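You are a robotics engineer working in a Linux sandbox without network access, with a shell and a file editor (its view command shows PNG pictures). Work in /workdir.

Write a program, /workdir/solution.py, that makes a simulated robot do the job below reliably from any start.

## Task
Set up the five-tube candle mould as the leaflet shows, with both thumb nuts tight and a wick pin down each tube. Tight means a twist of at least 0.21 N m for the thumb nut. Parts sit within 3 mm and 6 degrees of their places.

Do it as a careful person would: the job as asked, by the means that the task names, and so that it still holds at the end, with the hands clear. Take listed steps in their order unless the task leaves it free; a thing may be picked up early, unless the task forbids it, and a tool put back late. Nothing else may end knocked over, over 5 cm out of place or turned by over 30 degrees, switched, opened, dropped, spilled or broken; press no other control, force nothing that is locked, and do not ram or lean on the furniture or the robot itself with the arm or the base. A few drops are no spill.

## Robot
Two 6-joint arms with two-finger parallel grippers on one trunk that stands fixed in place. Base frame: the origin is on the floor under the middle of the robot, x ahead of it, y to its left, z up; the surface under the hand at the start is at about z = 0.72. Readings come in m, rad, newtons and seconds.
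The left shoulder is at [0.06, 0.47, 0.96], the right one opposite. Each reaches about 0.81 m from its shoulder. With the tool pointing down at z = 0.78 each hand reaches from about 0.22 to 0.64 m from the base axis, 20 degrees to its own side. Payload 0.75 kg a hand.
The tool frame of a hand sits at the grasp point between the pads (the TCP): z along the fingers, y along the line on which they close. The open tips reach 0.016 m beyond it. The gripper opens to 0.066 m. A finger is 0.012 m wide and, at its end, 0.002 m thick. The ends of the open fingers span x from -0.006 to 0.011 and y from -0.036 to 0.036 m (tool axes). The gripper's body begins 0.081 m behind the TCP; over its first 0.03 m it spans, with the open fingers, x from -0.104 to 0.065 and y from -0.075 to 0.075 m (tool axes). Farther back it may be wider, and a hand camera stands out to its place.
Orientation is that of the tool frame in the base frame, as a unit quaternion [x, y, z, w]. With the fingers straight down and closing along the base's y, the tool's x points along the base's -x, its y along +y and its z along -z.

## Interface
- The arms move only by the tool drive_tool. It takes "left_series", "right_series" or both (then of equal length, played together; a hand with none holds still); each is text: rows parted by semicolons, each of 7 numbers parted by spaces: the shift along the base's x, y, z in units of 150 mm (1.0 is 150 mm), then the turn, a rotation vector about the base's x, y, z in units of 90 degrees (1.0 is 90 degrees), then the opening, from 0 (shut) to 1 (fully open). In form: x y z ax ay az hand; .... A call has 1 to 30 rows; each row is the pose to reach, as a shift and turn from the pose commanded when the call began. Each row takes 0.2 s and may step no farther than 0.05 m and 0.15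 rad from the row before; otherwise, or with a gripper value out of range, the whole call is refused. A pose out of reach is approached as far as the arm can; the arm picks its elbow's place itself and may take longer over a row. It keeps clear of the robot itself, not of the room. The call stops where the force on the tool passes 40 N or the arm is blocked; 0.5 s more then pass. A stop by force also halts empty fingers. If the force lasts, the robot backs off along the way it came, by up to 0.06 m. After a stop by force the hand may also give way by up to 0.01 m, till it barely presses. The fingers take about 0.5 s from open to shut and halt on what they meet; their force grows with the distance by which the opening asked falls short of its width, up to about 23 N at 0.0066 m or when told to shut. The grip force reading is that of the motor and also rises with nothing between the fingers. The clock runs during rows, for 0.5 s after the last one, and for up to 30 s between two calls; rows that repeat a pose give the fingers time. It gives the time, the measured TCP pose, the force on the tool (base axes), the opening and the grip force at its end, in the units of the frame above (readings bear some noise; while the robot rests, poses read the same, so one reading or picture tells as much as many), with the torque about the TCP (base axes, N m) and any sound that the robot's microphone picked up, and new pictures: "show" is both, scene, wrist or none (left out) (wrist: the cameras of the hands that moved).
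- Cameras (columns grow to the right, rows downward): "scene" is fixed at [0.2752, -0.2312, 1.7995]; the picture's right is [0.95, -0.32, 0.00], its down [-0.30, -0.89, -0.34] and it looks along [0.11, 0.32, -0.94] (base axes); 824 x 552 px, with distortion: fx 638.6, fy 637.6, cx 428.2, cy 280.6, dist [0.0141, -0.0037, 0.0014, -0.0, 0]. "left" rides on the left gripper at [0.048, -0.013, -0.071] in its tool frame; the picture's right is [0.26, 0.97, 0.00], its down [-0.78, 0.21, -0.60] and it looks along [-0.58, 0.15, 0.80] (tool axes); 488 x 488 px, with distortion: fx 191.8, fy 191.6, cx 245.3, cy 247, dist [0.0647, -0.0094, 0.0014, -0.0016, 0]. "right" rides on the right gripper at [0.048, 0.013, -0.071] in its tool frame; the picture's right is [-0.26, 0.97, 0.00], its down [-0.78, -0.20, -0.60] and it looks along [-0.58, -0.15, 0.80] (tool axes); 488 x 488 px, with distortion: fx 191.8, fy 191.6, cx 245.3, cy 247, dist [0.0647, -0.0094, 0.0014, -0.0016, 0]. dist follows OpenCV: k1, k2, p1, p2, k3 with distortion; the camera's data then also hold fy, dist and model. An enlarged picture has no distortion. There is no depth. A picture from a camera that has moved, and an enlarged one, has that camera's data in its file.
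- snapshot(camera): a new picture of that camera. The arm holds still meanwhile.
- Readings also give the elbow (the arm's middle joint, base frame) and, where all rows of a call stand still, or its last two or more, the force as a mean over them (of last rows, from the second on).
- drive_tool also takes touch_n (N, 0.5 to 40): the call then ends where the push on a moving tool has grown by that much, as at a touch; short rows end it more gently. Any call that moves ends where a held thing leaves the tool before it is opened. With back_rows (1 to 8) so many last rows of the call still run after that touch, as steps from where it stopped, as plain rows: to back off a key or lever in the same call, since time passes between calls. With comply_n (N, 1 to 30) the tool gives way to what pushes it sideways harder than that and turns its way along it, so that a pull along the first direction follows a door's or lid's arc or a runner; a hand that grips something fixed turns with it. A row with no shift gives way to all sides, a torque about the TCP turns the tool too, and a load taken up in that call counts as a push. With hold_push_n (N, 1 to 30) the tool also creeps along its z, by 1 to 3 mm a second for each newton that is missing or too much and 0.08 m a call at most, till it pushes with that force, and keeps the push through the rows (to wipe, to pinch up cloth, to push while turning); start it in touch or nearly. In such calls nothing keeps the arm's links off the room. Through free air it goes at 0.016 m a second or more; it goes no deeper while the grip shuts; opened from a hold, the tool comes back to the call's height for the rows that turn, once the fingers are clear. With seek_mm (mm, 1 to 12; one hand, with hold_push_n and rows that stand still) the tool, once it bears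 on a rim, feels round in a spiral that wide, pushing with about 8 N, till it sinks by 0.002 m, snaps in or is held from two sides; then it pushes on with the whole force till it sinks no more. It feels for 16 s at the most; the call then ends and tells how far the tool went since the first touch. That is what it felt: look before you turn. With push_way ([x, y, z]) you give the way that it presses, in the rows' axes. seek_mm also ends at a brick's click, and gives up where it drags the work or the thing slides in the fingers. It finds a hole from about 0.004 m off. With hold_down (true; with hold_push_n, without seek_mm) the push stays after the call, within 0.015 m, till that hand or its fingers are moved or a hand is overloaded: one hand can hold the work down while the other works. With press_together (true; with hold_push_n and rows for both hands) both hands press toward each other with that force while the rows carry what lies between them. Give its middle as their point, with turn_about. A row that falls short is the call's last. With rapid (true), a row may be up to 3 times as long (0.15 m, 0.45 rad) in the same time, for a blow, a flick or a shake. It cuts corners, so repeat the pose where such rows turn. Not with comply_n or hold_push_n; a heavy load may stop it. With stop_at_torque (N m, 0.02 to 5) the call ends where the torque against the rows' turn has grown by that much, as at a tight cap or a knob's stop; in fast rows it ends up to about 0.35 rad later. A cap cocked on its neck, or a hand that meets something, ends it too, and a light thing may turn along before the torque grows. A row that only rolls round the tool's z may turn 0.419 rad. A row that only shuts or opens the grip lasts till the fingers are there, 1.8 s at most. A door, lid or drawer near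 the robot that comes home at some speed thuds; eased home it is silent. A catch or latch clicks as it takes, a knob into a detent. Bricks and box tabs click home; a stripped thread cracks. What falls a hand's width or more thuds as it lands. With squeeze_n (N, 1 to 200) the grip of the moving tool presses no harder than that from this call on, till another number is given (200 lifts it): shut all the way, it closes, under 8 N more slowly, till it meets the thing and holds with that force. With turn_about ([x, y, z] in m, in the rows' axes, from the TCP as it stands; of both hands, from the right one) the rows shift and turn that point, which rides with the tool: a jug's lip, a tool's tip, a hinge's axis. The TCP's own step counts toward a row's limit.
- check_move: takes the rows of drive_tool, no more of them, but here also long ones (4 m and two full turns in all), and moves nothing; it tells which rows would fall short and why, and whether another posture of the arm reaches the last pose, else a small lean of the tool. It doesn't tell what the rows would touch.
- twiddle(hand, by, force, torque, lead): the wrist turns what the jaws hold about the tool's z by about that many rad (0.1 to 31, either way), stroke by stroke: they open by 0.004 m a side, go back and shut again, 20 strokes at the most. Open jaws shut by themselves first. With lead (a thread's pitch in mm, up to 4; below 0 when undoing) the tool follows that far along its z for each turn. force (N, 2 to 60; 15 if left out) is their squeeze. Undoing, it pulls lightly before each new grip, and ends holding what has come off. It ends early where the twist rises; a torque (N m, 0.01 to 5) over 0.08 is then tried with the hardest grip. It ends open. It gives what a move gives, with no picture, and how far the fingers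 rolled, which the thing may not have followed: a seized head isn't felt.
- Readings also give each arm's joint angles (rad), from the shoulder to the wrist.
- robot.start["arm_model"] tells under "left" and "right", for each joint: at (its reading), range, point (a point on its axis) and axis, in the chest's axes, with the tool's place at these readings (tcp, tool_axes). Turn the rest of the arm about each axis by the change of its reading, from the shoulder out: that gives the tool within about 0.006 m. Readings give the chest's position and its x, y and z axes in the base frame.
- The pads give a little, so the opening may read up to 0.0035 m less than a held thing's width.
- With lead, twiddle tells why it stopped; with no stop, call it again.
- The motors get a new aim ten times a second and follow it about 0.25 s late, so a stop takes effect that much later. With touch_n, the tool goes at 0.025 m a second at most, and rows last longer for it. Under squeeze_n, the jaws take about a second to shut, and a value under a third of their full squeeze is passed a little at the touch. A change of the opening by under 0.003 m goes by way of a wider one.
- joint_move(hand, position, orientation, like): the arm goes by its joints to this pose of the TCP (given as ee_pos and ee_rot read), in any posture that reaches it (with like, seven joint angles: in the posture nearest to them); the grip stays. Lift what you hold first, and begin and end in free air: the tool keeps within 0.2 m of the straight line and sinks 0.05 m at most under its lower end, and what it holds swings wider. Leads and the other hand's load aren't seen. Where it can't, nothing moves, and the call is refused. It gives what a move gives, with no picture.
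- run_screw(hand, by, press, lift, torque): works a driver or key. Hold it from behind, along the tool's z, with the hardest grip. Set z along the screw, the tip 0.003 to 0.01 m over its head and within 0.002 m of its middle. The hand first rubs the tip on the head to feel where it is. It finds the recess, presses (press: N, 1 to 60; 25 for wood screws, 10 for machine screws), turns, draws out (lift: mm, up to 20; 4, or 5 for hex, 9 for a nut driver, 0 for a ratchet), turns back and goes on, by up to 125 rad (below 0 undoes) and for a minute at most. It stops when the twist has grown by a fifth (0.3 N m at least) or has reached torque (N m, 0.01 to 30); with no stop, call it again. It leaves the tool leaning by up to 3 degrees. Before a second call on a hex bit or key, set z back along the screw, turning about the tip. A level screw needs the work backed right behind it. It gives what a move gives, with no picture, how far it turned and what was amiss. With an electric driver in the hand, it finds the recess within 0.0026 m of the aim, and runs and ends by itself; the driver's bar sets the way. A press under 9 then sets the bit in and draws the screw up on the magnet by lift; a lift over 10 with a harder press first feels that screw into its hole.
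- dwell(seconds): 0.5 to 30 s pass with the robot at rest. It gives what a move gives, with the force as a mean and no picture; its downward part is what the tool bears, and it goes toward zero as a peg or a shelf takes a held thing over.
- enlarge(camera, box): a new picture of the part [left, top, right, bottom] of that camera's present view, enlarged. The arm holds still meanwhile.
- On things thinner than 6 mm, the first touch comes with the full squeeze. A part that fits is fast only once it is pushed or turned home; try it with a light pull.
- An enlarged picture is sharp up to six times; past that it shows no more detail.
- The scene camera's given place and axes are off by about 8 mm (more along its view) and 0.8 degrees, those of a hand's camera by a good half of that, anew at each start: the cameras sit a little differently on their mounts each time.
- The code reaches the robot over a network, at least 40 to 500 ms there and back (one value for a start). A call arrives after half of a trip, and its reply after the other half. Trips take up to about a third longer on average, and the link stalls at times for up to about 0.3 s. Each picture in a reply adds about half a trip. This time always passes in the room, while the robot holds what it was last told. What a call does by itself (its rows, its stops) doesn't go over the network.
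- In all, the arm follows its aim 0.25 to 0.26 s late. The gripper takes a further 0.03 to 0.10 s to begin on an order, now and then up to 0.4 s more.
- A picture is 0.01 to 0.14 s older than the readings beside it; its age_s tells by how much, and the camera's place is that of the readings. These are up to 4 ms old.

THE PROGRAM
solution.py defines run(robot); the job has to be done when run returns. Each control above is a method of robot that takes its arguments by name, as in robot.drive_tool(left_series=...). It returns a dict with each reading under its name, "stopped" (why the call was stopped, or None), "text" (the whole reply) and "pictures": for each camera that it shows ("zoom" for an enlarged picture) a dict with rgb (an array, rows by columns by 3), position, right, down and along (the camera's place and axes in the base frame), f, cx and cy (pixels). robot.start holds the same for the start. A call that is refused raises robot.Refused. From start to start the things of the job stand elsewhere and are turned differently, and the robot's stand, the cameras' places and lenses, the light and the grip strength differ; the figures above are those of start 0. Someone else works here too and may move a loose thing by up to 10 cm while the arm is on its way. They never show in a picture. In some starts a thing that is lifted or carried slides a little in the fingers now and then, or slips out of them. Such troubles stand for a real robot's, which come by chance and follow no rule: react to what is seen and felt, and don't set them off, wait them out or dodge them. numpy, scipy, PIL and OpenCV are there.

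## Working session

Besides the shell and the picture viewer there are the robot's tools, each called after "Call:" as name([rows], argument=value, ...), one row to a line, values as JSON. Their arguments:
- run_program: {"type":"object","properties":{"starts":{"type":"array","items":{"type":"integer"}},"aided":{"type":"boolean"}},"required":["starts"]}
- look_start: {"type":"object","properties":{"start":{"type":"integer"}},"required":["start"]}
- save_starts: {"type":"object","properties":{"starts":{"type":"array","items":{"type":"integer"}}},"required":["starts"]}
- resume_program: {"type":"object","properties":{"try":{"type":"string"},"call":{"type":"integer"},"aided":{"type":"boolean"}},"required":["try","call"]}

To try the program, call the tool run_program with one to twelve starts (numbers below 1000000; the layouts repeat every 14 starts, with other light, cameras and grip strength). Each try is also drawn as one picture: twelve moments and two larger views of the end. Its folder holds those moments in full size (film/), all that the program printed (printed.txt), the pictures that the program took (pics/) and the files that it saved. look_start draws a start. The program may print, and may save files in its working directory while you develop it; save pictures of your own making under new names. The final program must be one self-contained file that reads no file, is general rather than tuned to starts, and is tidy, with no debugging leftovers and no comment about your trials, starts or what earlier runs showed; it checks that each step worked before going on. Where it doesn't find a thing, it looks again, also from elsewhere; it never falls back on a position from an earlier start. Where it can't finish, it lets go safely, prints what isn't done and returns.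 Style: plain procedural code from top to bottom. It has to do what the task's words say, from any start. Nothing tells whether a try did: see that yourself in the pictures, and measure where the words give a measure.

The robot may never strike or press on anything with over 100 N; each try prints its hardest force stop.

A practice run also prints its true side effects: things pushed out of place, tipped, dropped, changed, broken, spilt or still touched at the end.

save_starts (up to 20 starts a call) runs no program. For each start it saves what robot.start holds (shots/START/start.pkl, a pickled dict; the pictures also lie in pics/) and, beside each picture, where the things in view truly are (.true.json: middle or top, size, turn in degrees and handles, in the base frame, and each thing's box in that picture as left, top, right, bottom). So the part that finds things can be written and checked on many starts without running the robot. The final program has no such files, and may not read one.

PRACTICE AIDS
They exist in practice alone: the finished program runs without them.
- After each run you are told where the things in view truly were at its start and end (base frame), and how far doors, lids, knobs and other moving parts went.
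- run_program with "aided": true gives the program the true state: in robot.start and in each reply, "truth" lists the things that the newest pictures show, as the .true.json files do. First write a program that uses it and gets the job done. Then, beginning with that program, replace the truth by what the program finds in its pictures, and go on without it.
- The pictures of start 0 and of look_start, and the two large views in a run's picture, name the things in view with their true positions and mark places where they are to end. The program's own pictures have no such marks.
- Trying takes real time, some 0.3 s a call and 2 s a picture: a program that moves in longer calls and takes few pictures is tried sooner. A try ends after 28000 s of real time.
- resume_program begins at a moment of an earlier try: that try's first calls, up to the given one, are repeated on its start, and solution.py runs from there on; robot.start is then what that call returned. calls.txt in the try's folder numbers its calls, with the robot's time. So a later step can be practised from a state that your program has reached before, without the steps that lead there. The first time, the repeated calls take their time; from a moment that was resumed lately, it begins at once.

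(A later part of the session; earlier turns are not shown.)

```bash
cd /workdir; cat src/10_core.py src/20_shapes.py src/30_fit.py
```

```text
"""Set up the five-tube candle mould: seals, tubes, trough, wick bar, thumb nuts, wick pins.

The program calibrates both arms and all cameras on the mould base, finds each part by fitting
its edges to the pictures, and sets it in under the eye of the hand's camera.
Lengths are in mm, angles in rad, and poses are 4 x 4 matrices in the robot's base frame.
"""
import cv2
import numpy as np
from numpy.linalg import inv, norm
from scipy.ndimage import maximum_filter
from scipy.optimize import least_squares
from scipy.spatial import ConvexHull
from scipy.spatial.transform import Rotation

DEG = np.pi / 180
HANDS = ("left", "right")
SIDE = {"left": -1, "right": 1}
FULL_GAP, EMPTY_GAP = 66.0, 1.0
CLEAR_HEIGHT = 175.0
LEAFLET_X = 660.0        # the leaflet leans at the far side of the table, from here on
STAND_EDGE = (192, 846)  # x and z of the front edge of the robot's own stand, with a margin
UP = np.array([0.0, 0.0, 1.0])

WORLD = {}   # the robot, its last readings, the table height, the scene camera's correction
ARM = {}     # for each hand: link lengths, calibration, what it was last told, what it holds
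THINGS = []  # what is on the table: dicts with kind, pose and, once set in, slot


class Trouble(Exception):
    """A step did not work."""


# ---------------------------------------------------------------- poses

def shift(x=0.0, y=0.0, z=0.0):
    p = np.stack(np.broadcast_arrays(x, y, z), -1)
    T = np.tile(np.eye(4), p.shape[:-1] + (1, 1))
    T[..., :3, 3] = p
    return T


def turn(axis, angle):
    i, j = {"x": (1, 2), "y": (2, 0), "z": (0, 1)}[axis]
    T = np.tile(np.eye(4), np.shape(angle) + (1, 1))
    T[..., i, i] = T[..., j, j] = np.cos(angle)
    T[..., j, i] = np.sin(angle)
    T[..., i, j] = -np.sin(angle)
    return T


def to_pose(x):
    """Pose from a shift and a rotation vector."""
    T = shift(*x[:3])
    T[:3, :3] = Rotation.from_rotvec(x[3:6]).as_matrix()
    return T


def to_vector(T):
    return np.r_[T[:3, 3], Rotation.from_matrix(T[:3, :3]).as_rotvec()]


def apply(T, points):
    return np.asarray(points, float) @ T[:3, :3].T + T[:3, 3]


def adjoint(T):
    A = np.zeros((6, 6))
    A[:3, :3] = A[3:, 3:] = T[:3, :3]
    A[:3, 3:] = np.cross(T[:3, 3], T[:3, :3].T).T
    return A


def spread(x, y, z, about_x, about_y, about_z, frame=np.eye(4)):
    """Covariance of a pose from deviations in mm and degrees, taken in a frame given in the part's own."""
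    A = adjoint(frame) * [x, y, z, about_x * DEG, about_y * DEG, about_z * DEG]
    return A @ A.T


def yaw_of(T):
    return np.arctan2(T[1, 0], T[0, 0])


def lean_of(T):
    return np.arccos(np.clip(T[2, 2], -1, 1))


def upright(T):
    return shift(*T[:3, 3]) @ turn("z", yaw_of(T))


# ---------------------------------------------------------------- kinematics

DOWN = turn("y", np.pi)
LINK_TO_TOOL = turn("y", np.pi / 2)
JOINT_LOW = np.array([-0.9, -0.9, 0.42, -1.6, 0.1, -2.95])
JOINT_HIGH = np.array([1.8, 1.21, 2.6, 1.6, 2.1, 2.95])


def links(hand, q):
    """Poses of the elbow, the wrist and the tool for joint angles q[..., 6]."""
    arm, s = ARM[hand], SIDE[hand]
    q = np.moveaxis(np.asarray(q, float), -1, 0)
    elbow = shift(*arm["shoulder"]) @ turn("z", s * q[0]) @ turn("y", q[1] + arm["crook"]) @ shift(z=arm["upper"])
    wrist = elbow @ turn("y", q[2] - arm["crook"] - np.pi / 2) @ shift(x=arm["fore"])
    tool = wrist @ turn("x", s * q[3]) @ turn("y", q[4]) @ turn("x", s * q[5]) @ shift(x=arm["hand"]) @ LINK_TO_TOOL
    return elbow, wrist, tool


def forward(hand, q):
    return links(hand, q)[2]


def inverse(hand, T):
    """Joint angles, elbow up, for tool poses T[..., 4, 4]."""
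    arm, s = ARM[hand], SIDE[hand]
    a, b = arm["upper"], arm["fore"]
    w = T[..., :3, 3] - T[..., :3, 2] * arm["hand"] - arm["shoulder"]
    d = np.clip(norm(w, axis=-1), 50, a + b - 1e-6)
    azimuth = np.arctan2(w[..., 1], w[..., 0])
    rise = np.arctan2(w[..., 2], norm(w[..., :2], axis=-1))
    q1 = np.pi / 2 - rise - np.arccos((a * a + d * d - b * b) / (2 * a * d)) - arm["crook"]
    q2 = np.pi - np.arccos((a * a + b * b - d * d) / (2 * a * b)) + arm["crook"]
    M = turn("y", np.pi / 2 - q1 - q2) @ turn("z", -azimuth) @ T @ LINK_TO_TOOL.T
    return np.stack([s * azimuth, q1, q2, s * np.arctan2(M[..., 1, 0], -M[..., 2, 0]),
                     np.arccos(np.clip(M[..., 0, 0], -1, 1)), s * np.arctan2(M[..., 0, 1], M[..., 0, 2])], -1)


def joint_room(hand, q):
    """How far true joint angles stay inside their range; negative where they leave it."""
    read = q - ARM[hand]["offset"]
    return np.minimum(read - JOINT_LOW, JOINT_HIGH - read).min(-1)


def jacobian(hand, q):
    """Motion of the tool, in its own axes, for a turn of each joint."""
    D = inv(forward(hand, q)) @ forward(hand, q + 1e-5 * np.eye(6))
    return np.array([D[:, 0, 3], D[:, 1, 3], D[:, 2, 3], D[:, 2, 1], D[:, 0, 2], D[:, 1, 0]]) / 1e-5


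# ---------------------------------------------------------------- shapes of the parts
# A shape has edges (rows of point and direction), round walls, whose outline depends on the
# viewpoint, and convex solids that hide what lies behind them. Its origin is under its middle.

SOCKETS = (-80, -40, 0, 40, 80)
POSTS = (-120, 120)


def ring(x, z, r, n, y=0.0):
    a = (np.arange(n) + 0.5) * 2 * np.pi / n
    return np.c_[x + r * np.cos(a), y + r * np.sin(a), np.full(n, z), -np.sin(a), np.cos(a), np.zeros(n)]


def segment(a, b, n):
    a, d = np.array(a, float), np.subtract(b, a)
    return np.c_[a + np.outer((np.arange(n) + 0.5) / n, d), np.tile(d / norm(d), (n, 1))]


def rectangle(x, y, z, corner, n_long, n_short):
    return np.vstack([segment((corner - x, s * y, z), (x - corner, s * y, z), n_long) for s in (1, -1)]
                     + [segment((s * x, corner - y, z), (s * x, y - corner, z), n_short) for s in (1, -1)])


def dodecagon(z, r):
    corners = [(r * np.cos(a), r * np.sin(a), z) for a in (np.arange(13) + 0.5) * np.pi / 6]
    return np.vstack([segment(a, b, 4) for a, b in zip(corners, corners[1:])])


def hull(points):
    return np.unique(ConvexHull(points).equations.round(5), axis=0)


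def slab(x0, x1, y0, y1, z0, z1, corner=0.0):
    return hull([(x + sx * a, y + sy * b, z) for x, sx in ((x0, 1), (x1, -1)) for y, sy in ((y0, 1), (y1, -1))
                 for z in (z0, z1) for a, b in ((corner, 0), (0, corner))])


def cone(x, z0, z1, r0, r1):
    return hull([(x + r * np.cos(a), r * np.sin(a), z) for z, r in ((z0, r0), (z1, r1))
                 for a in np.arange(16) * np.pi / 8])


def shape(edges, walls, solids, **more):
    return dict(more, edges=np.vstack(edges), walls=[(x, 0, *rest) for x, *rest in walls], solids=solids)


def merged(parts):
    """One shape from pairs of an upright part's kind and pose."""
    form = {"edges": np.zeros((0, 6)), "walls": [], "solids": []}
    for kind, T in parts:
        edges, (dx, dy, dz) = SHAPES[kind]["edges"], T[:3, 3]
        form["edges"] = np.vstack([form["edges"], np.c_[apply(T, edges[:, :3]), edges[:, 3:] @ T[:3, :3].T]])
        form["walls"] += [(x + dx, y + dy, z0 + dz, z1 + dz, r, n) for x, y, z0, z1, r, n in SHAPES[kind]["walls"]]
        form["solids"] += [planes @ inv(T) for planes in SHAPES[kind]["solids"]]
    return form


SHAPES = {
    "base": shape(
        [ring(x, 17.05, 14.38, 40) for x in SOCKETS] + [ring(x, 102.65, 7.42, 20) for x in POSTS]
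        + [ring(x, 148, 3.0, 16) for x in POSTS]
        + [rectangle(139.44, 39.44, 17.15, 7, 50, 14), rectangle(140, 40, 2.3, 7, 24, 8)],
        [(x, 19, 101, 7.35, 14) for x in POSTS] + [(x, 105, 146, 3.8, 14) for x in POSTS],
        [slab(-139.4, 139.4, -39.4, 39.4, 0, 17, 4)] + [cone(x, 5, 102.6, 7.3, 7.3) for x in POSTS]
        + [cone(x, 50, 147, 3.75, 3.75) for x in POSTS]),
    "seal": shape(
        [ring(0, 30, 7.96, 24), ring(0, 30, 8.6, 24), ring(0, 17.95, 13, 48), ring(0, 0.95, 13, 48)],
        [(0, 2, 17, 13, 8), (0, 20, 25, 9.8, 4)],
        [cone(0, 0, 17.9, 13, 13), cone(0, 5, 25, 9.8, 9.8), cone(0, 25, 30, 9.8, 8.6)]),
    "tube": shape(
        [ring(0, 80, 10.68, 40), ring(0, 80, 11.63, 40), ring(0, 0.4, 12, 40)],
        [(0, 2, 78, 11.95, 24)],
        [cone(0, 0, 79.8, 11.9, 11.9)],
        bore=(ring(0, 0.2, 10.55, 40), 80, 10.2)),
    "trough": shape(
        [ring(x, 10, 10.68, 32) for x in SOCKETS] + [ring(x, 10, 4.2, 24) for x in POSTS]
        + [rectangle(134.8, 24, 0.7, 6, 30, 8), rectangle(101.7, 23.75, 21.8, 4, 30, 8), rectangle(99, 20.25, 21.9, 1, 30, 8)]
        + [segment((s * 134.6, -18, 10), (s * 134.6, 18, 10), 10) for s in (1, -1)]
        + [segment((s * 106, t * 23.65, 10), (s * 129, t * 23.65, 10), 6) for s in (1, -1) for t in (1, -1)],
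        [],
        [slab(-134.6, 134.6, -23.6, 23.6, 0, 10, 3), slab(-101.7, 101.7, 20.3, 23.7, 1, 21.8),
         slab(-101.7, 101.7, -23.7, -20.3, 1, 21.8), slab(99, 101.7, -22, 22, 1, 21.8), slab(-101.7, -99, -22, 22, 1, 21.8)]),
    "bar": shape(
        [ring(x, 22, 4.42, 24) for x in SOCKETS] + [ring(x, 22, 4.2, 24) for x in POSTS]
        + [ring(x, 0.3, 8.95, 20) for x in POSTS] + [ring(x, 0, 4.2, 16) for x in POSTS]
        + [ring(x, 14, 2.2, 12) for x in SOCKETS] + [rectangle(131.6, 8.76, 22, 4, 50, 5), rectangle(132, 9, 14.9, 4, 24, 2)],
        [(x, 1, 13, 8.95, 4) for x in POSTS],
        [slab(-131.7, 131.7, -8.7, 8.7, 14, 22, 2)] + [cone(x, 0, 15, 8.9, 8.9) for x in POSTS]),
    "nut": shape(
        [ring(0, 14, 4.4, 24), dodecagon(14, 13.6), dodecagon(4.3, 14), ring(0, 0, 4.4, 16), ring(0, 0, 7, 24)],
        [(0, 5, 13, 13.8, 4)],
        [cone(0, 4, 14, 13.4, 13.4), cone(0, 0, 5, 7, 7)]),
    "pin": shape(
        [ring(0, 123, 5.2, 16), ring(0, 121.8, 6.4, 24), ring(0, 107.3, 6.3, 24), ring(0, 1, 1.35, 40)],
        [(0, 108, 121, 6.4, 8), (0, 24, 106, 1.4, 20), (0, 2, 24, 1.4, 14)],
        [cone(0, 106.8, 121.8, 6.25, 6.25), cone(0, 1, 108, 1.45, 1.45)]),
    "rack": shape(
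        [ring(28 * i, 20, 13.4, 32, 28 * (-1) ** (i + 1)) for i in range(-2, 3)]
        + [rectangle(79.7, 54.7, 20, 4, 30, 20), rectangle(80, 55, 0.4, 4, 16, 10)],
        [],
        [slab(-79.7, 79.7, -54.7, 54.7, 0, 20, 2)]),
    "block": shape(
        [ring(25 * i, 46, 2.6, 6, 25 * (-1) ** (i + 1)) for i in range(-2, 3)]
        + [rectangle(70, 45, 46, 4, 30, 20), rectangle(70, 45, 0.4, 4, 16, 10)],
        [],
        [slab(-70, 70, -45, 45, 0, 46, 2)]),
    "cup": shape(
        [ring(0, 35, 27.7, 48), ring(0, 35, 26.2, 48), ring(0, 0.5, 27.7, 48)],
        [(0, 2, 33, 27.7, 12)],
        [cone(0, 0, 35, 27.7, 27.7)]),
}


def box_corners(x0, x1, y, z0, z1):
    return [(x, s * y, z) for x in (x0, x1) for s in (1, -1) for z in (z0, z1)]


def hand_pieces(gap):
    """Corners of the convex pieces of a hand in its tool frame: four of the fingers, then the body."""
    pieces = []
    for s in (1, -1):
        tip = [(x, s * (gap / 2 + y), 16) for x in (-4, 9) for y in (0, 2.5)]
        waist = [(x, s * (gap / 2 + y), -32) for x in (-22, 20) for y in (2, 25)]
        root = [(x, s * (gap / 2 + y), z) for x in (-28, 28) for y in (3, 27) for z in (-45, -62)]
        pieces += [tip + waist, waist + root]
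    return pieces + [box_corners(-23, 23, 75, -100, -70), box_corners(-36, 36, 75, -106, -96),
                     box_corners(44, 66, 26, -112, -70), box_corners(-104, -55, 23, -130, -81),
                     box_corners(-55, 44, 32, -200, -100)]


def fingertips(gap):
    """The outline of the fingertips as their own camera sees it."""
    edges = []
    for s in (1, -1):
        outer, back, corner, heel, inner = ((x, s * (gap / 2 + y), z) for x, y, z in (
            (8.25, 1.75, 16), (13.4, 13.3, -10), (8.25, -0.1, 16), (-1.65, -0.1, 16), (-10.8, 2.45, -10)))
        edges += [segment(outer, back, 20), segment(corner, heel, 10), segment(heel, inner, 20)]
    return shape(edges, [], [])


# ---------------------------------------------------------------- fitting shapes to pictures
# A picture is a dict with rgb, f, centre, pose (of the camera) and screens (what of the robot is in view).

def project(pic, points):
    Q = apply(inv(pic["pose"]), points)
    return Q[..., :2] / np.maximum(Q[..., 2:], 1.0) * pic["f"] + pic["centre"]


def onto_plane(pic, pixels, z):
    pixels = np.asarray(pixels, float)
    rays = np.concatenate([(pixels - pic["centre"]) / pic["f"], np.ones_like(pixels[..., :1])], -1) @ pic["pose"][:3, :3].T
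    eye = pic["pose"][:3, 3]
    return eye + rays * (z - eye[2]) / np.minimum(rays[..., 2:], -1e-3)


def in_frame(pic, pixels, margin=3):
    return ((pixels > margin) & (pixels < np.array(pic["rgb"].shape[1::-1]) - 1 - margin)).all(-1)


def outline(form, eye):
    edges = [form["edges"]]
    for x, y, z0, z1, r, n in form["walls"]:
        d = eye[:2] - [x, y]
        for a in np.arctan2(d[1], d[0]) + np.array([1, -1]) * np.arccos(min(1, r / norm(d))):
            u, v = x + r * np.cos(a), y + r * np.sin(a)
            edges.append(segment((u, v, z0), (u, v, z1), n))
    return np.vstack(edges)


def hidden(points, eye, solids, margin):
    """Which points have a solid, grown by margin, between them and the eye."""
    out = np.zeros(len(points), bool)
    for planes in solids:
        a = points @ planes[:, :3].T + planes[:, 3] - margin
        b = planes[:, :3] @ eye + planes[:, 3] - margin
        t = a / np.where(a == b, 1e-9, a - b)
        out |= np.where(a > b, t, 0).max(1, initial=0) < np.where(a < b, t, 1).min(1, initial=1)
    return out


def through_bore(form, eye):
    """What the eye sees of the far end of a hollow shape."""
    edges, top, radius = form.get("bore", (np.zeros((0, 6)), 1, 0))
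    return edges[norm(edges[:, :2] + (eye[:2] - edges[:, :2]) * top / max(eye[2], 1), axis=1) < radius]


def visible_edges(pic, form, T, others=()):
    eye = pic["pose"][:3, 3]
    local_eye = apply(inv(T), eye)
    edges = outline(form, local_eye)
    edges = np.vstack([edges[~hidden(edges[:, :3], local_eye, form["solids"], -0.15)], through_bore(form, local_eye)])
    edges = edges[in_frame(pic, project(pic, apply(T, edges[:, :3])))]
    for pose, solids, margin in pic["screens"] + [(t["pose"], SHAPES[t["kind"]]["solids"], 0.6) for t in others]:
        edges = edges[~hidden(apply(inv(pose) @ T, edges[:, :3]), apply(inv(pose), eye), solids, margin)]
    if lean_of(T) > 1 and form["solids"]:  # seen edge-on, a ring's many points would outvote the rest
        cell = 2.5 * pic["f"] / norm(local_eye)
        edges = edges[np.unique(project(pic, apply(T, edges[:, :3])) // cell, axis=0, return_index=True)[1]]
    return edges


def edge_pixels(pic, edges, T):
    """Where the edge points fall in the picture, and the edges' normals there."""
    at = project(pic, apply(T, edges[:, :3]))
    along = project(pic, apply(T, edges[:, :3] + 0.01 * edges[:, 3:])) - at
    along /= norm(along, axis=1, keepdims=True) + 1e-12
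    return at, np.c_[along[:, 1], -along[:, 0]]


def edge_jacobian(pic, edges, T, normals):
    """Motion of the edge points along the given picture directions for a change of the pose."""
    M = inv(pic["pose"]) @ T
    Q = apply(M, edges[:, :3])
    normals = np.broadcast_to(normals, (len(Q), 2))
    g = (np.c_[normals, -(normals * Q[:, :2]).sum(1) / Q[:, 2]] * pic["f"] / Q[:, 2:]) @ M[:3, :3]
    return np.c_[g, np.cross(edges[:, :3], g)]


def edge_candidates(pic, at, normals, reach):
    """Offsets and strengths (0 to 1) of the colour steps along each normal."""
    if "smooth" not in pic:
        pic["smooth"] = cv2.GaussianBlur(pic["rgb"].astype("f4"), (0, 0), 0.6)
    s = np.arange(-reach - 1, reach + 1.01, 0.5)
    line = at[:, None] + s[None, :, None] * normals[:, None]
    aside = np.c_[-normals[:, 1], normals[:, 0]][:, None]
    colour = sum(cv2.remap(pic["smooth"], (line + k * aside).astype("f4"), None, cv2.INTER_LINEAR,
                           borderMode=cv2.BORDER_REPLICATE) for k in (-1.5, 0, 1.5)) / 3
    slope = norm(colour[:, 2:] - colour[:, :-2], axis=2)
    before, here, after = slope[:, :-2], slope[:, 1:-1], slope[:, 2:]
    peak = (here > before) & (here >= after) & (here > 4)
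    offset = s[2:-2] + np.where(peak, 0.25 * (before - after) / np.minimum(before - 2 * here + after, -1e-6), 0)
    return offset, np.where(peak, here / (here + 12), 0)


def refine(pics, form, T, prior, cov, others=(), widths=(3, 2, 1.3, 0.9)):
    """Pull a pose onto the nearest edges. Gives the pose, its score (0 to 1) and what the pictures tell of it."""
    seen = [(pic, visible_edges(pic, form, T, others)) for pic in pics]
    seen = [(pic, edges) for pic, edges in seen if len(edges)]
    count = sum(len(edges) for _, edges in seen)
    if count < 12:
        return {"pose": T, "score": 0.0, "count": count, "info": np.zeros((6, 6))}
    stiffness = inv(cov)
    pic, edges = seen[0]
    shape_doubt = 0.13 * pic["f"] / np.median(norm(apply(inv(pic["pose"]) @ T, edges[:, :3]), axis=1))
    for width in np.hypot(widths, shape_doubt):
        rows = []
        for pic, edges in seen:
            at, normals = edge_pixels(pic, edges, T)
            rows.append(edge_candidates(pic, at, normals, np.ceil(2.5 * width)) + (edge_jacobian(pic, edges, T, normals),))
        offset, strength, J = (np.vstack(column) for column in zip(*rows))
        x, away = np.zeros(6), to_vector(inv(prior) @ T)
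        for _ in range(5):
            match = strength * np.exp(-0.5 * ((offset - (J @ x)[:, None]) / width) ** 2)
            best = (np.arange(count), match.argmax(1))
            weighted = J.T * match[best] / (2 * width) ** 2
            x = np.linalg.solve(weighted @ J + stiffness, weighted @ offset[best] - stiffness @ away)
        T = T @ to_pose(x)
    return {"pose": T, "score": match[best].mean(), "count": count, "info": weighted @ J}


def edge_directions(rgb, blur):
    """For each pixel the doubled angle of its edge as a vector, short where the edge is faint."""
    smooth = cv2.GaussianBlur(rgb.astype("f4"), (0, 0), 0.8)
    gx, gy = cv2.Sobel(smooth, -1, 1, 0) / 8, cv2.Sobel(smooth, -1, 0, 1) / 8
    field = np.dstack([(gx * gx - gy * gy).sum(2), 2 * (gx * gy).sum(2)])
    return cv2.GaussianBlur(field / (norm(field, axis=2, keepdims=True) + 50), (0, 0), blur)


def fit(pics, form, prior, cov, others=(), draws=24):
    """Search the poses that cov allows about the prior in the first picture, and refine the best in all."""
    pic = pics[0]
    edges = visible_edges(pic, form, prior, others)
    expected = len(edges)
    if expected < 12:
        return refine(pics, form, prior, prior, cov, others)
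    edges = edges[::1 + expected // 200]
    slide = np.array([edge_jacobian(pic, edges, prior, axis).mean(0) for axis in np.eye(2)])
    slide_cov = slide @ cov @ slide.T
    gain = cov @ slide.T @ inv(slide_cov)
    reach = np.clip(3.5 * np.sqrt(np.diag(slide_cov)) // 3, 1, 30)
    grid = 3 * np.stack(np.meshgrid(*(np.arange(-r, r + 1) for r in reach)), -1).reshape(-1, 2)
    grid = grid[((grid @ inv(slide_cov + np.eye(2))) * grid).sum(1) < 14]
    at = edge_pixels(pic, edges, prior)[0]
    low = np.maximum(at.min(0) - 3 * reach - 30, 0).astype(int)
    high = (at.max(0) + 3 * reach + 30).astype(int)
    field = edge_directions(pic["rgb"][low[1]:high[1], low[0]:high[0]], 1.8)
    random, root, guesses = np.random.default_rng(0), np.linalg.cholesky(cov), []
    for i in range(draws):
        x = root @ random.normal(size=6) * min(i / 6, 1.2)
        T = prior @ to_pose(x - gain @ slide @ x)
        at, n = edge_pixels(pic, edges, T)
        found = cv2.remap(field, (grid[:, None] + at - low).astype("f4"), None, cv2.INTER_NEAREST)
        votes = found[..., 0] @ (n[:, 0] ** 2 - n[:, 1] ** 2) + found[..., 1] @ (2 * n[:, 0] * n[:, 1])
        guesses.append((votes.max(), T, at + grid[votes.argmax()]))
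    starts = [prior]
    for _, T, target in sorted(guesses, key=lambda g: -g[0])[:max(2, draws // 4)]:
        for _ in range(3):
            J = np.vstack([edge_jacobian(pic, edges, T, axis) for axis in np.eye(2)]) / 8
            miss = (target - project(pic, apply(T, edges[:, :3]))).T.ravel() / 8
            T = T @ to_pose(np.linalg.solve(J.T @ J + inv(cov), J.T @ miss - inv(cov) @ to_vector(inv(prior) @ T)))
        starts.append(T)
    results = [refine([pic], form, T, prior, cov, others, (4, 2.5, 1.5, 1.1)) for T in starts]
    for r in results:
        away = to_vector(inv(prior) @ r["pose"])
        r["merit"] = r["score"] * min(1, r["count"] / expected + 0.1) - 0.002 * away @ inv(cov) @ away
    return refine(pics, form, max(results, key=lambda r: r["merit"])["pose"], prior, cov, others)
```

```bash
cd /workdir; cat src/40_robot.py src/45_move.py
```

```text
# ---------------------------------------------------------------- readings and pictures

def call(control, **arguments):
    reply = getattr(WORLD["robot"], control)(**arguments)
    WORLD["readings"].update(reply)
    return reply


def camera_pose(data):
    T = shift(*np.array(data["position"]) * 1000)
    T[:3, :3] = Rotation.from_matrix(np.c_[data["right"], data["down"], data["along"]]).as_matrix()
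    return T


def read_joints(hand):
    """The motors' angles, sharpened by the finer reading of the tool's position."""
    readings = WORLD["readings"]
    q = np.delete(readings[hand + "_joint angles"], 2)
    T = shift(*np.array(readings[hand + "_ee_pos"]) * 1000)
    T[:3, :3] = Rotation.from_quat(readings[hand + "_ee_rot"]).as_matrix()
    weight = np.array([20, 20, 20, 1500, 1500, 1500])
    J = jacobian(hand, q) * weight[:, None]
    return q + np.linalg.solve(J.T @ J + 2500 ** 2 * np.eye(6), J.T @ (to_vector(inv(forward(hand, q)) @ T) * weight))


def joints(hand):
    """The calibrated joint angles."""
    return read_joints(hand) + ARM[hand]["offset"]


def tool_pose(hand):
    return forward(hand, joints(hand))


def hand_camera(hand, read):
    arm = ARM[hand]
    return forward(hand, read + arm["offset"]) @ arm["mount"] @ arm["remount"]


def finger_gap(hand):
    return WORLD["readings"][hand + "_finger_gap"] * 1000


def set_up(robot):
    start = robot.start
    THINGS.clear()
    WORLD.clear()
    WORLD.update(robot=robot, readings=dict(start), table=720.0, scene=camera_pose(start["pictures"]["scene"]),
                 lost=[], setbacks=0, random=np.random.default_rng(0))
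    chest = np.round(start["chest position"], 3) * 1000
    for hand in HANDS:
        model = start["arm_model"][hand]
        shoulder, elbow, wrist, tcp = (np.array(p) * 1000 + chest for p in
                                       (model["point"][1], model["point"][3], model["point"][5], model["tcp"]))
        upper = elbow - shoulder
        outward = turn("z", SIDE[hand] * model["at"][0])[:3, 0]
        arm = ARM[hand] = {"shoulder": shoulder, "upper": norm(upper), "fore": norm(wrist - elbow),
                           "hand": norm(tcp - wrist), "crook": np.arctan2(upper @ outward, upper[2]) - model["at"][1],
                           "offset": np.zeros(6), "remount": np.eye(4), "slack": np.zeros(6),
                           "gap": FULL_GAP, "held": None, "parked": False}
        arm["aim"] = read_joints(hand)
        arm["mount"] = inv(forward(hand, arm["aim"])) @ camera_pose(start["pictures"][hand])


def limb(a, b, radius):
    corners = radius * np.array([(x, y, z) for x in (-1, 1) for y in (-1, 1) for z in (-1, 1)])
    return hull(np.vstack([a + corners, b + corners]))


def robot_screens(camera):
    """The parts of the robot that may hide something from a camera, as pose, solids and margin."""
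    screens = []
    for hand in HANDS:
        elbow, wrist, tool = links(hand, joints(hand))
        solids = [hull(piece) for piece in hand_pieces(finger_gap(hand))]
        if camera == hand:
            screens.append((tool, solids[:4], 1.2))
        else:
            limbs = [limb(elbow[:3, 3], wrist[:3, 3], 32), limb(ARM[hand]["shoulder"], elbow[:3, 3], 36)]
            screens += [(tool, solids, 4), (np.eye(4), limbs, 4)]
    return screens


def enlarged(camera, box):
    data = call("enlarge", camera=camera, box=[int(round(v)) for v in box])["pictures"]["zoom"]
    pic = {"rgb": data["rgb"], "f": data["f"], "centre": np.array([data["cx"], data["cy"]]) - 0.5,
           "pose": WORLD["scene"], "screens": robot_screens(camera)}
    if camera in HANDS:
        arm = ARM[camera]
        pic["read"] = inverse(camera, camera_pose(data) @ inv(arm["mount"]))
        pic["tool"] = forward(camera, pic["read"] + arm["offset"])
        pic["pose"] = hand_camera(camera, pic["read"])
    return pic


def lens_pixels(camera, points):
    """Where points lie in a camera's plain picture, and that picture's size."""
    lens = WORLD["robot"].start["pictures"][camera]
    pose = WORLD["scene"] if camera == "scene" else hand_camera(camera, read_joints(camera))
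    Q = apply(inv(pose), points)
    xy = np.clip(Q[:, :2] / np.maximum(Q[:, 2:], 1.0), -1.4, 1.4)
    k1, k2 = lens.get("dist", (0, 0))[:2]
    r2 = (xy ** 2).sum(1, keepdims=True)
    return xy * (1 + k1 * r2 + k2 * r2 ** 2) * lens["f"] + [lens["cx"], lens["cy"]], np.array(lens["rgb"].shape[1::-1])


def look_at(camera, points, margin):
    """A picture enlarged as far as it still shows the points with margin mm round them."""
    around = margin * np.vstack([np.eye(3), -np.eye(3)])
    pixels, size = lens_pixels(camera, (np.reshape(points, (-1, 1, 3)) + around).reshape(-1, 3))
    pixels = np.clip(pixels, 0, size)
    half = size / 2 * np.clip((np.ptp(pixels, axis=0) / size).max(), 1 / 6, 1.0 if camera == "scene" else 0.72)
    middle = np.clip((pixels.min(0) + pixels.max(0)) / 2, half, size - half)
    return enlarged(camera, np.r_[middle - half, middle + half])


def points_of(kind, T):
    return apply(T, outline(SHAPES[kind], np.array([0.0, 500.0, 0.0]))[:, :3])


def mosaic(camera, points, across):
    """One sharp picture of the points, joined from enlarged tiles that are brought to one exposure."""
    pixels, size = lens_pixels(camera, points)
    plain = call("snapshot", camera=camera)["pictures"][camera]["rgb"]
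    span, tiles = size / across * 1.1, []
    for cell in np.unique(pixels * across // size, axis=0):
        if ((cell >= 0) & (cell < across)).all():
            corner = cell / (across - 1) * (size - span)
            left, top, right, bottom = np.r_[corner, corner + span].astype(int)
            tile = enlarged(camera, (left, top, right, bottom))
            gain = np.median(plain[top:bottom, left:right]) / max(np.median(tile["rgb"]), 1)
            tiles.append(dict(tile, rgb=cv2.convertScaleAbs(tile["rgb"], alpha=gain)))
    return joined(tiles)


def joined(tiles):
    f = np.mean([t["f"] for t in tiles])
    low = np.min([-t["centre"] * f / t["f"] for t in tiles], 0)
    high = np.max([(t["rgb"].shape[1::-1] - t["centre"]) * f / t["f"] for t in tiles], 0)
    size = tuple(int(v) for v in high - low)
    rgb = np.zeros(size[::-1] + (3,), np.uint8)
    for t in tiles:
        M = np.c_[np.eye(2) * f / t["f"], -t["centre"] * f / t["f"] - low]
        covered = cv2.warpAffine(np.ones(t["rgb"].shape[:2], np.uint8), M, size, flags=cv2.INTER_NEAREST) > 0
        rgb[covered] = cv2.warpAffine(t["rgb"], M, size, flags=cv2.INTER_CUBIC, borderMode=cv2.BORDER_REPLICATE)[covered]
    return dict(tiles[-1], rgb=rgb, f=f, centre=-low)


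# ---------------------------------------------------------------- moving
# The joints sag under the arm's weight and stick within a band about their command. Each arm keeps
# "aim", the motor angles it should now have, and "slack", the side of that band each joint is on.

def droop(hand, q):
    """How far each joint's command must lead against gravity, and half the width of its friction band."""
    elbow, wrist, tool = links(hand, np.vstack([q, q + 1e-4 * np.eye(6)]))
    energy = 9.81e-3 * (0.9 * elbow[:, 2, 3] + 0.41 * wrist[:, 2, 3] + 0.75 * (tool @ [-20, 0, -110, 1])[:, 2])
    load = (energy[1:] - energy[0]) / 1e-4
    return (np.array([0, 2.5 * load[1] - 2, -10.5, 12 * load[3], 11 * load[4], 0]) / 1000,
            np.array([4, 2.5 + 1.25 * abs(load[1]), 5.2, 1.2, 0.8, 3]) / 1000)


def aimed_pose(hand):
    return forward(hand, ARM[hand]["aim"] + ARM[hand]["offset"])


def take_bearings(hand):
    """Reckon the next move from where the arm is read to be."""
    ARM[hand]["aim"] = read_joints(hand)


def drive(hand, path, **options):
    """Run through a series of joint angles. Gives why the robot stopped short, or None."""
    arm = ARM[hand]
    commands = []
    for q in np.vstack([arm["aim"], path - arm["offset"]]):
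        arm["slack"] = np.clip(arm["slack"] + (q - arm["aim"]) / 0.0005, -1, 1)
        arm["aim"] = q
        lead, band = droop(hand, q)
        commands.append(forward(hand, q + lead + arm["slack"] * band))
    for first in range(0, len(path), 30):
        origin, rows = commands[first], []
        for T in commands[first + 1:first + 31]:
            row = np.r_[(T - origin)[:3, 3] / 150, to_vector(T @ inv(origin))[3:] / (np.pi / 2), arm["gap"] / FULL_GAP]
            rows.append(" ".join("%.6f" % v for v in row))
        stopped = call("drive_tool", **{hand + "_series": "; ".join(rows)}, **options)["stopped"]
        if arm["held"] and finger_gap(hand) < EMPTY_GAP:
            thing, arm["held"] = arm["held"], None
            forget(thing)
            raise Trouble("the %s has left the fingers" % thing["kind"])
        if stopped:
            take_bearings(hand)
            return stopped
    return None


def eased(rows):
    """Fractions of a way that would take so many rows at full pace, with a gentle start and end."""
    n = int(np.ceil(rows + 1e-6))
    steps = np.r_[0.4, np.ones(n - 1), 0.5, 0.15] if n > 1 else np.ones(1)
    return np.cumsum(steps) / steps.sum()


def slide(hand, goal, pace, **options):
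    """Move the tool in a straight line, pace mm a row."""
    start = aimed_pose(hand)
    way = to_vector(inv(start) @ goal)
    poses = [start @ to_pose(way * s) for s in eased(max(norm(way[:3]) / pace, norm(way[3:]) / 0.08))]
    return drive(hand, inverse(hand, np.array(poses)), **options)


def go(hand, goal, pace=25):
    """A straight move through free air."""
    for near_enough in (9, 18):
        take_bearings(hand)
        stopped = slide(hand, goal, pace)
        if stopped:
            raise Trouble("the %s arm was stopped: %s" % (hand, stopped))
        if norm((goal - tool_pose(hand))[:3, 3]) < near_enough:
            return
    raise Trouble("the %s arm is held back" % hand)


def level_miss(tool, goal, points):
    return (apply(goal, points) - apply(tool, points))[:, :2]


def height_over(hand, goal, points):
    return (apply(tool_pose(hand), points) - apply(goal, points))[:, 2].mean()


def wrist_turn(hand, q, points, wanted):
    """The turn of the wrist joints alone that moves points of the tool sideways as wanted."""
    J = np.array([level_miss(forward(hand, q), T, points).ravel() for T in forward(hand, q + 1e-4 * np.eye(6)[3:])]) / 1e-4
    return np.r_[0, 0, 0, np.linalg.solve(J @ J.T + np.diag([400, 400, 4000]), J @ np.ravel(wanted))]


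def step_down(hand, goal, points, height, within):
    """Sink to a height over the goal while the wrist, whose joints stick least, keeps points of the tool in line."""
    take_bearings(hand)
    q = joints(hand)
    miss = level_miss(forward(hand, q), goal, points)
    if norm(miss, axis=1).max() > within:
        q += 0.85 * wrist_turn(hand, q, points, miss)
    tool = forward(hand, q)
    drop = (apply(tool, points) - apply(goal, points))[:, 2].mean() - height
    return slide(hand, shift(z=0 if -2.4 < drop < 0.7 else -drop) @ tool, 4)


def way_out(tool):
    """Upward within the plane between the fingers, for each tool pose."""
    way = UP - tool[..., 2:3, 1] * tool[..., :3, 1]
    return way / norm(way, axis=-1, keepdims=True)


def line_up(hand, goal, points, height, within, way=UP):
    """Come down to a height over the goal, with points of the tool straight over their places."""
    for back in (10, 5):
        go(hand, shift(*UP * height + way * back) @ goal, 8)
        if norm(level_miss(tool_pose(hand), goal, points).mean(0)) < 1.8:
            break
    bent = 0.0
    for i in range(30):
        miss = norm(level_miss(tool_pose(hand), goal, points), axis=1).max()
        above = height_over(hand, goal, points) - height
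        if miss < within * (1 + i / 10) and above < 1.2 + i / 15:
            return
        step_down(hand, goal, points, height + np.clip(above, 0, min(miss, 2)) * (i < 4), 0.8 * within)
        bent = max(bent + (tool_pose(hand) - aimed_pose(hand))[2, 3] - 1, 0)
        if bent > 9:
            break
    raise Trouble("the %s hand does not get to its place" % hand)


def wiggle(hand, points, radius):
    """Move points of the tool once round a small circle; the second of two lags, so that the part also swivels."""
    take_bearings(hand)
    q = joints(hand)
    path = []
    for i, size in enumerate(radius * np.r_[0.5, np.ones(9), 0.5, 0]):
        angles = i * np.pi / 4 + radius * (1 + np.arange(len(points)))
        path.append(q + wrist_turn(hand, q, points, size * np.c_[np.cos(angles), np.sin(angles)]))
    return drive(hand, np.array(path))


def lower(hand, goal, points, free=(0, 0)):
    """Ease down to the goal, faster between the free heights, and wiggle where the part catches.

    The soft arm presses with about 1 N for each mm that it is bent. Gives the height reached.
    """
    height, bent, radius = height_over(hand, goal, points), 0.0, 1.5
    while height > -8 and (bent < 4 or height > 2.2 and radius < 5):
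        if bent < 4:
            step = 12 if free[0] + 12 < height < free[1] and bent < 1.5 else min(4, 6 - bent)
            stopped = step_down(hand, goal, points, height - step, 0.7 if bent < 1.5 else np.inf)
        else:
            step, stopped = 0, wiggle(hand, points, radius)
            radius += 0.7
        sunk = height - height_over(hand, goal, points)
        height, bent = height - sunk, max(bent + step - sunk, 0)
        if sunk > 2.5:
            bent, radius = min(bent, max(step - sunk, 0)), 1.5
        if stopped:
            break
    return height


def grip(hand, gap, **options):
    """Set the fingers' opening, and give the opening that they reach."""
    arm = ARM[hand]
    arm["gap"] = min(gap, FULL_GAP)
    drive(hand, np.tile(arm["aim"] + arm["offset"], (2, 1)), **options)
    return finger_gap(hand)


def lowest(poses, gap, load=()):
    """Height over the table of the lowest point of a hand and its load, for each tool pose."""
    points = np.vstack(hand_pieces(gap) + [np.reshape(load, (-1, 3))])
    return (poses[..., 2, :3] @ points.T).min(-1) + poses[..., 2, 3] - WORLD["table"]


def raised(poses, gap, load=()):
    """The tool poses, lifted as far as needed to pass over everything on the table."""
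    return shift(z=np.maximum(CLEAR_HEIGHT - lowest(poses, gap, load), 0)) @ poses


def load_points(hand):
    held = ARM[hand]["held"]
    return points_of(held["kind"], held["in_hand"]) if held else ()


def rise(hand):
    if ARM[hand]["gap"] == 0 and not ARM[hand]["held"]:
        grip(hand, finger_gap(hand) + 10)
    now = tool_pose(hand)
    goal = raised(now, ARM[hand]["gap"], load_points(hand))
    if goal[2, 3] > now[2, 3] + 6:
        go(hand, goal)


def travel(hand, goal):
    """Rise clear, and swing to the goal or to the clear pose straight above it."""
    ARM[hand]["parked"] = False
    rise(hand)
    take_bearings(hand)
    gap, load = ARM[hand]["gap"], load_points(hand)
    start, end = joints(hand), inverse(hand, raised(goal, gap, load))
    path = inverse(hand, raised(forward(hand, np.linspace(start, end, 60)), gap, load))
    path = np.vstack([start, np.clip(path, JOINT_LOW + ARM[hand]["offset"], JOINT_HIGH + ARM[hand]["offset"])])
    poses = forward(hand, path)
    steps = np.array([to_vector(D) for D in inv(poses[:-1]) @ poses[1:]])
    rows = np.r_[0, np.cumsum(np.maximum(norm(steps[:, :3], axis=1) / 28, norm(steps[:, 3:], axis=1) / 0.1))]
    at = eased(rows[-1]) * rows[-1]
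    stopped = drive(hand, np.array([np.interp(at, rows, angles) for angles in path.T]).T)
    if stopped:
        raise Trouble("the %s arm was stopped: %s" % (hand, stopped))


def park(hand):
    """Fold the arm in, out of the scene camera's way; a loaded hand stays over the table."""
    if not ARM[hand]["parked"]:
        if ARM[hand]["held"]:
            travel(hand, shift(280, -400 * SIDE[hand], 950) @ DOWN)
        else:
            travel(hand, shift(60, -200 * SIDE[hand], 1000) @ turn("z", SIDE[hand] * np.pi / 2) @ DOWN)
        ARM[hand]["parked"] = True
```

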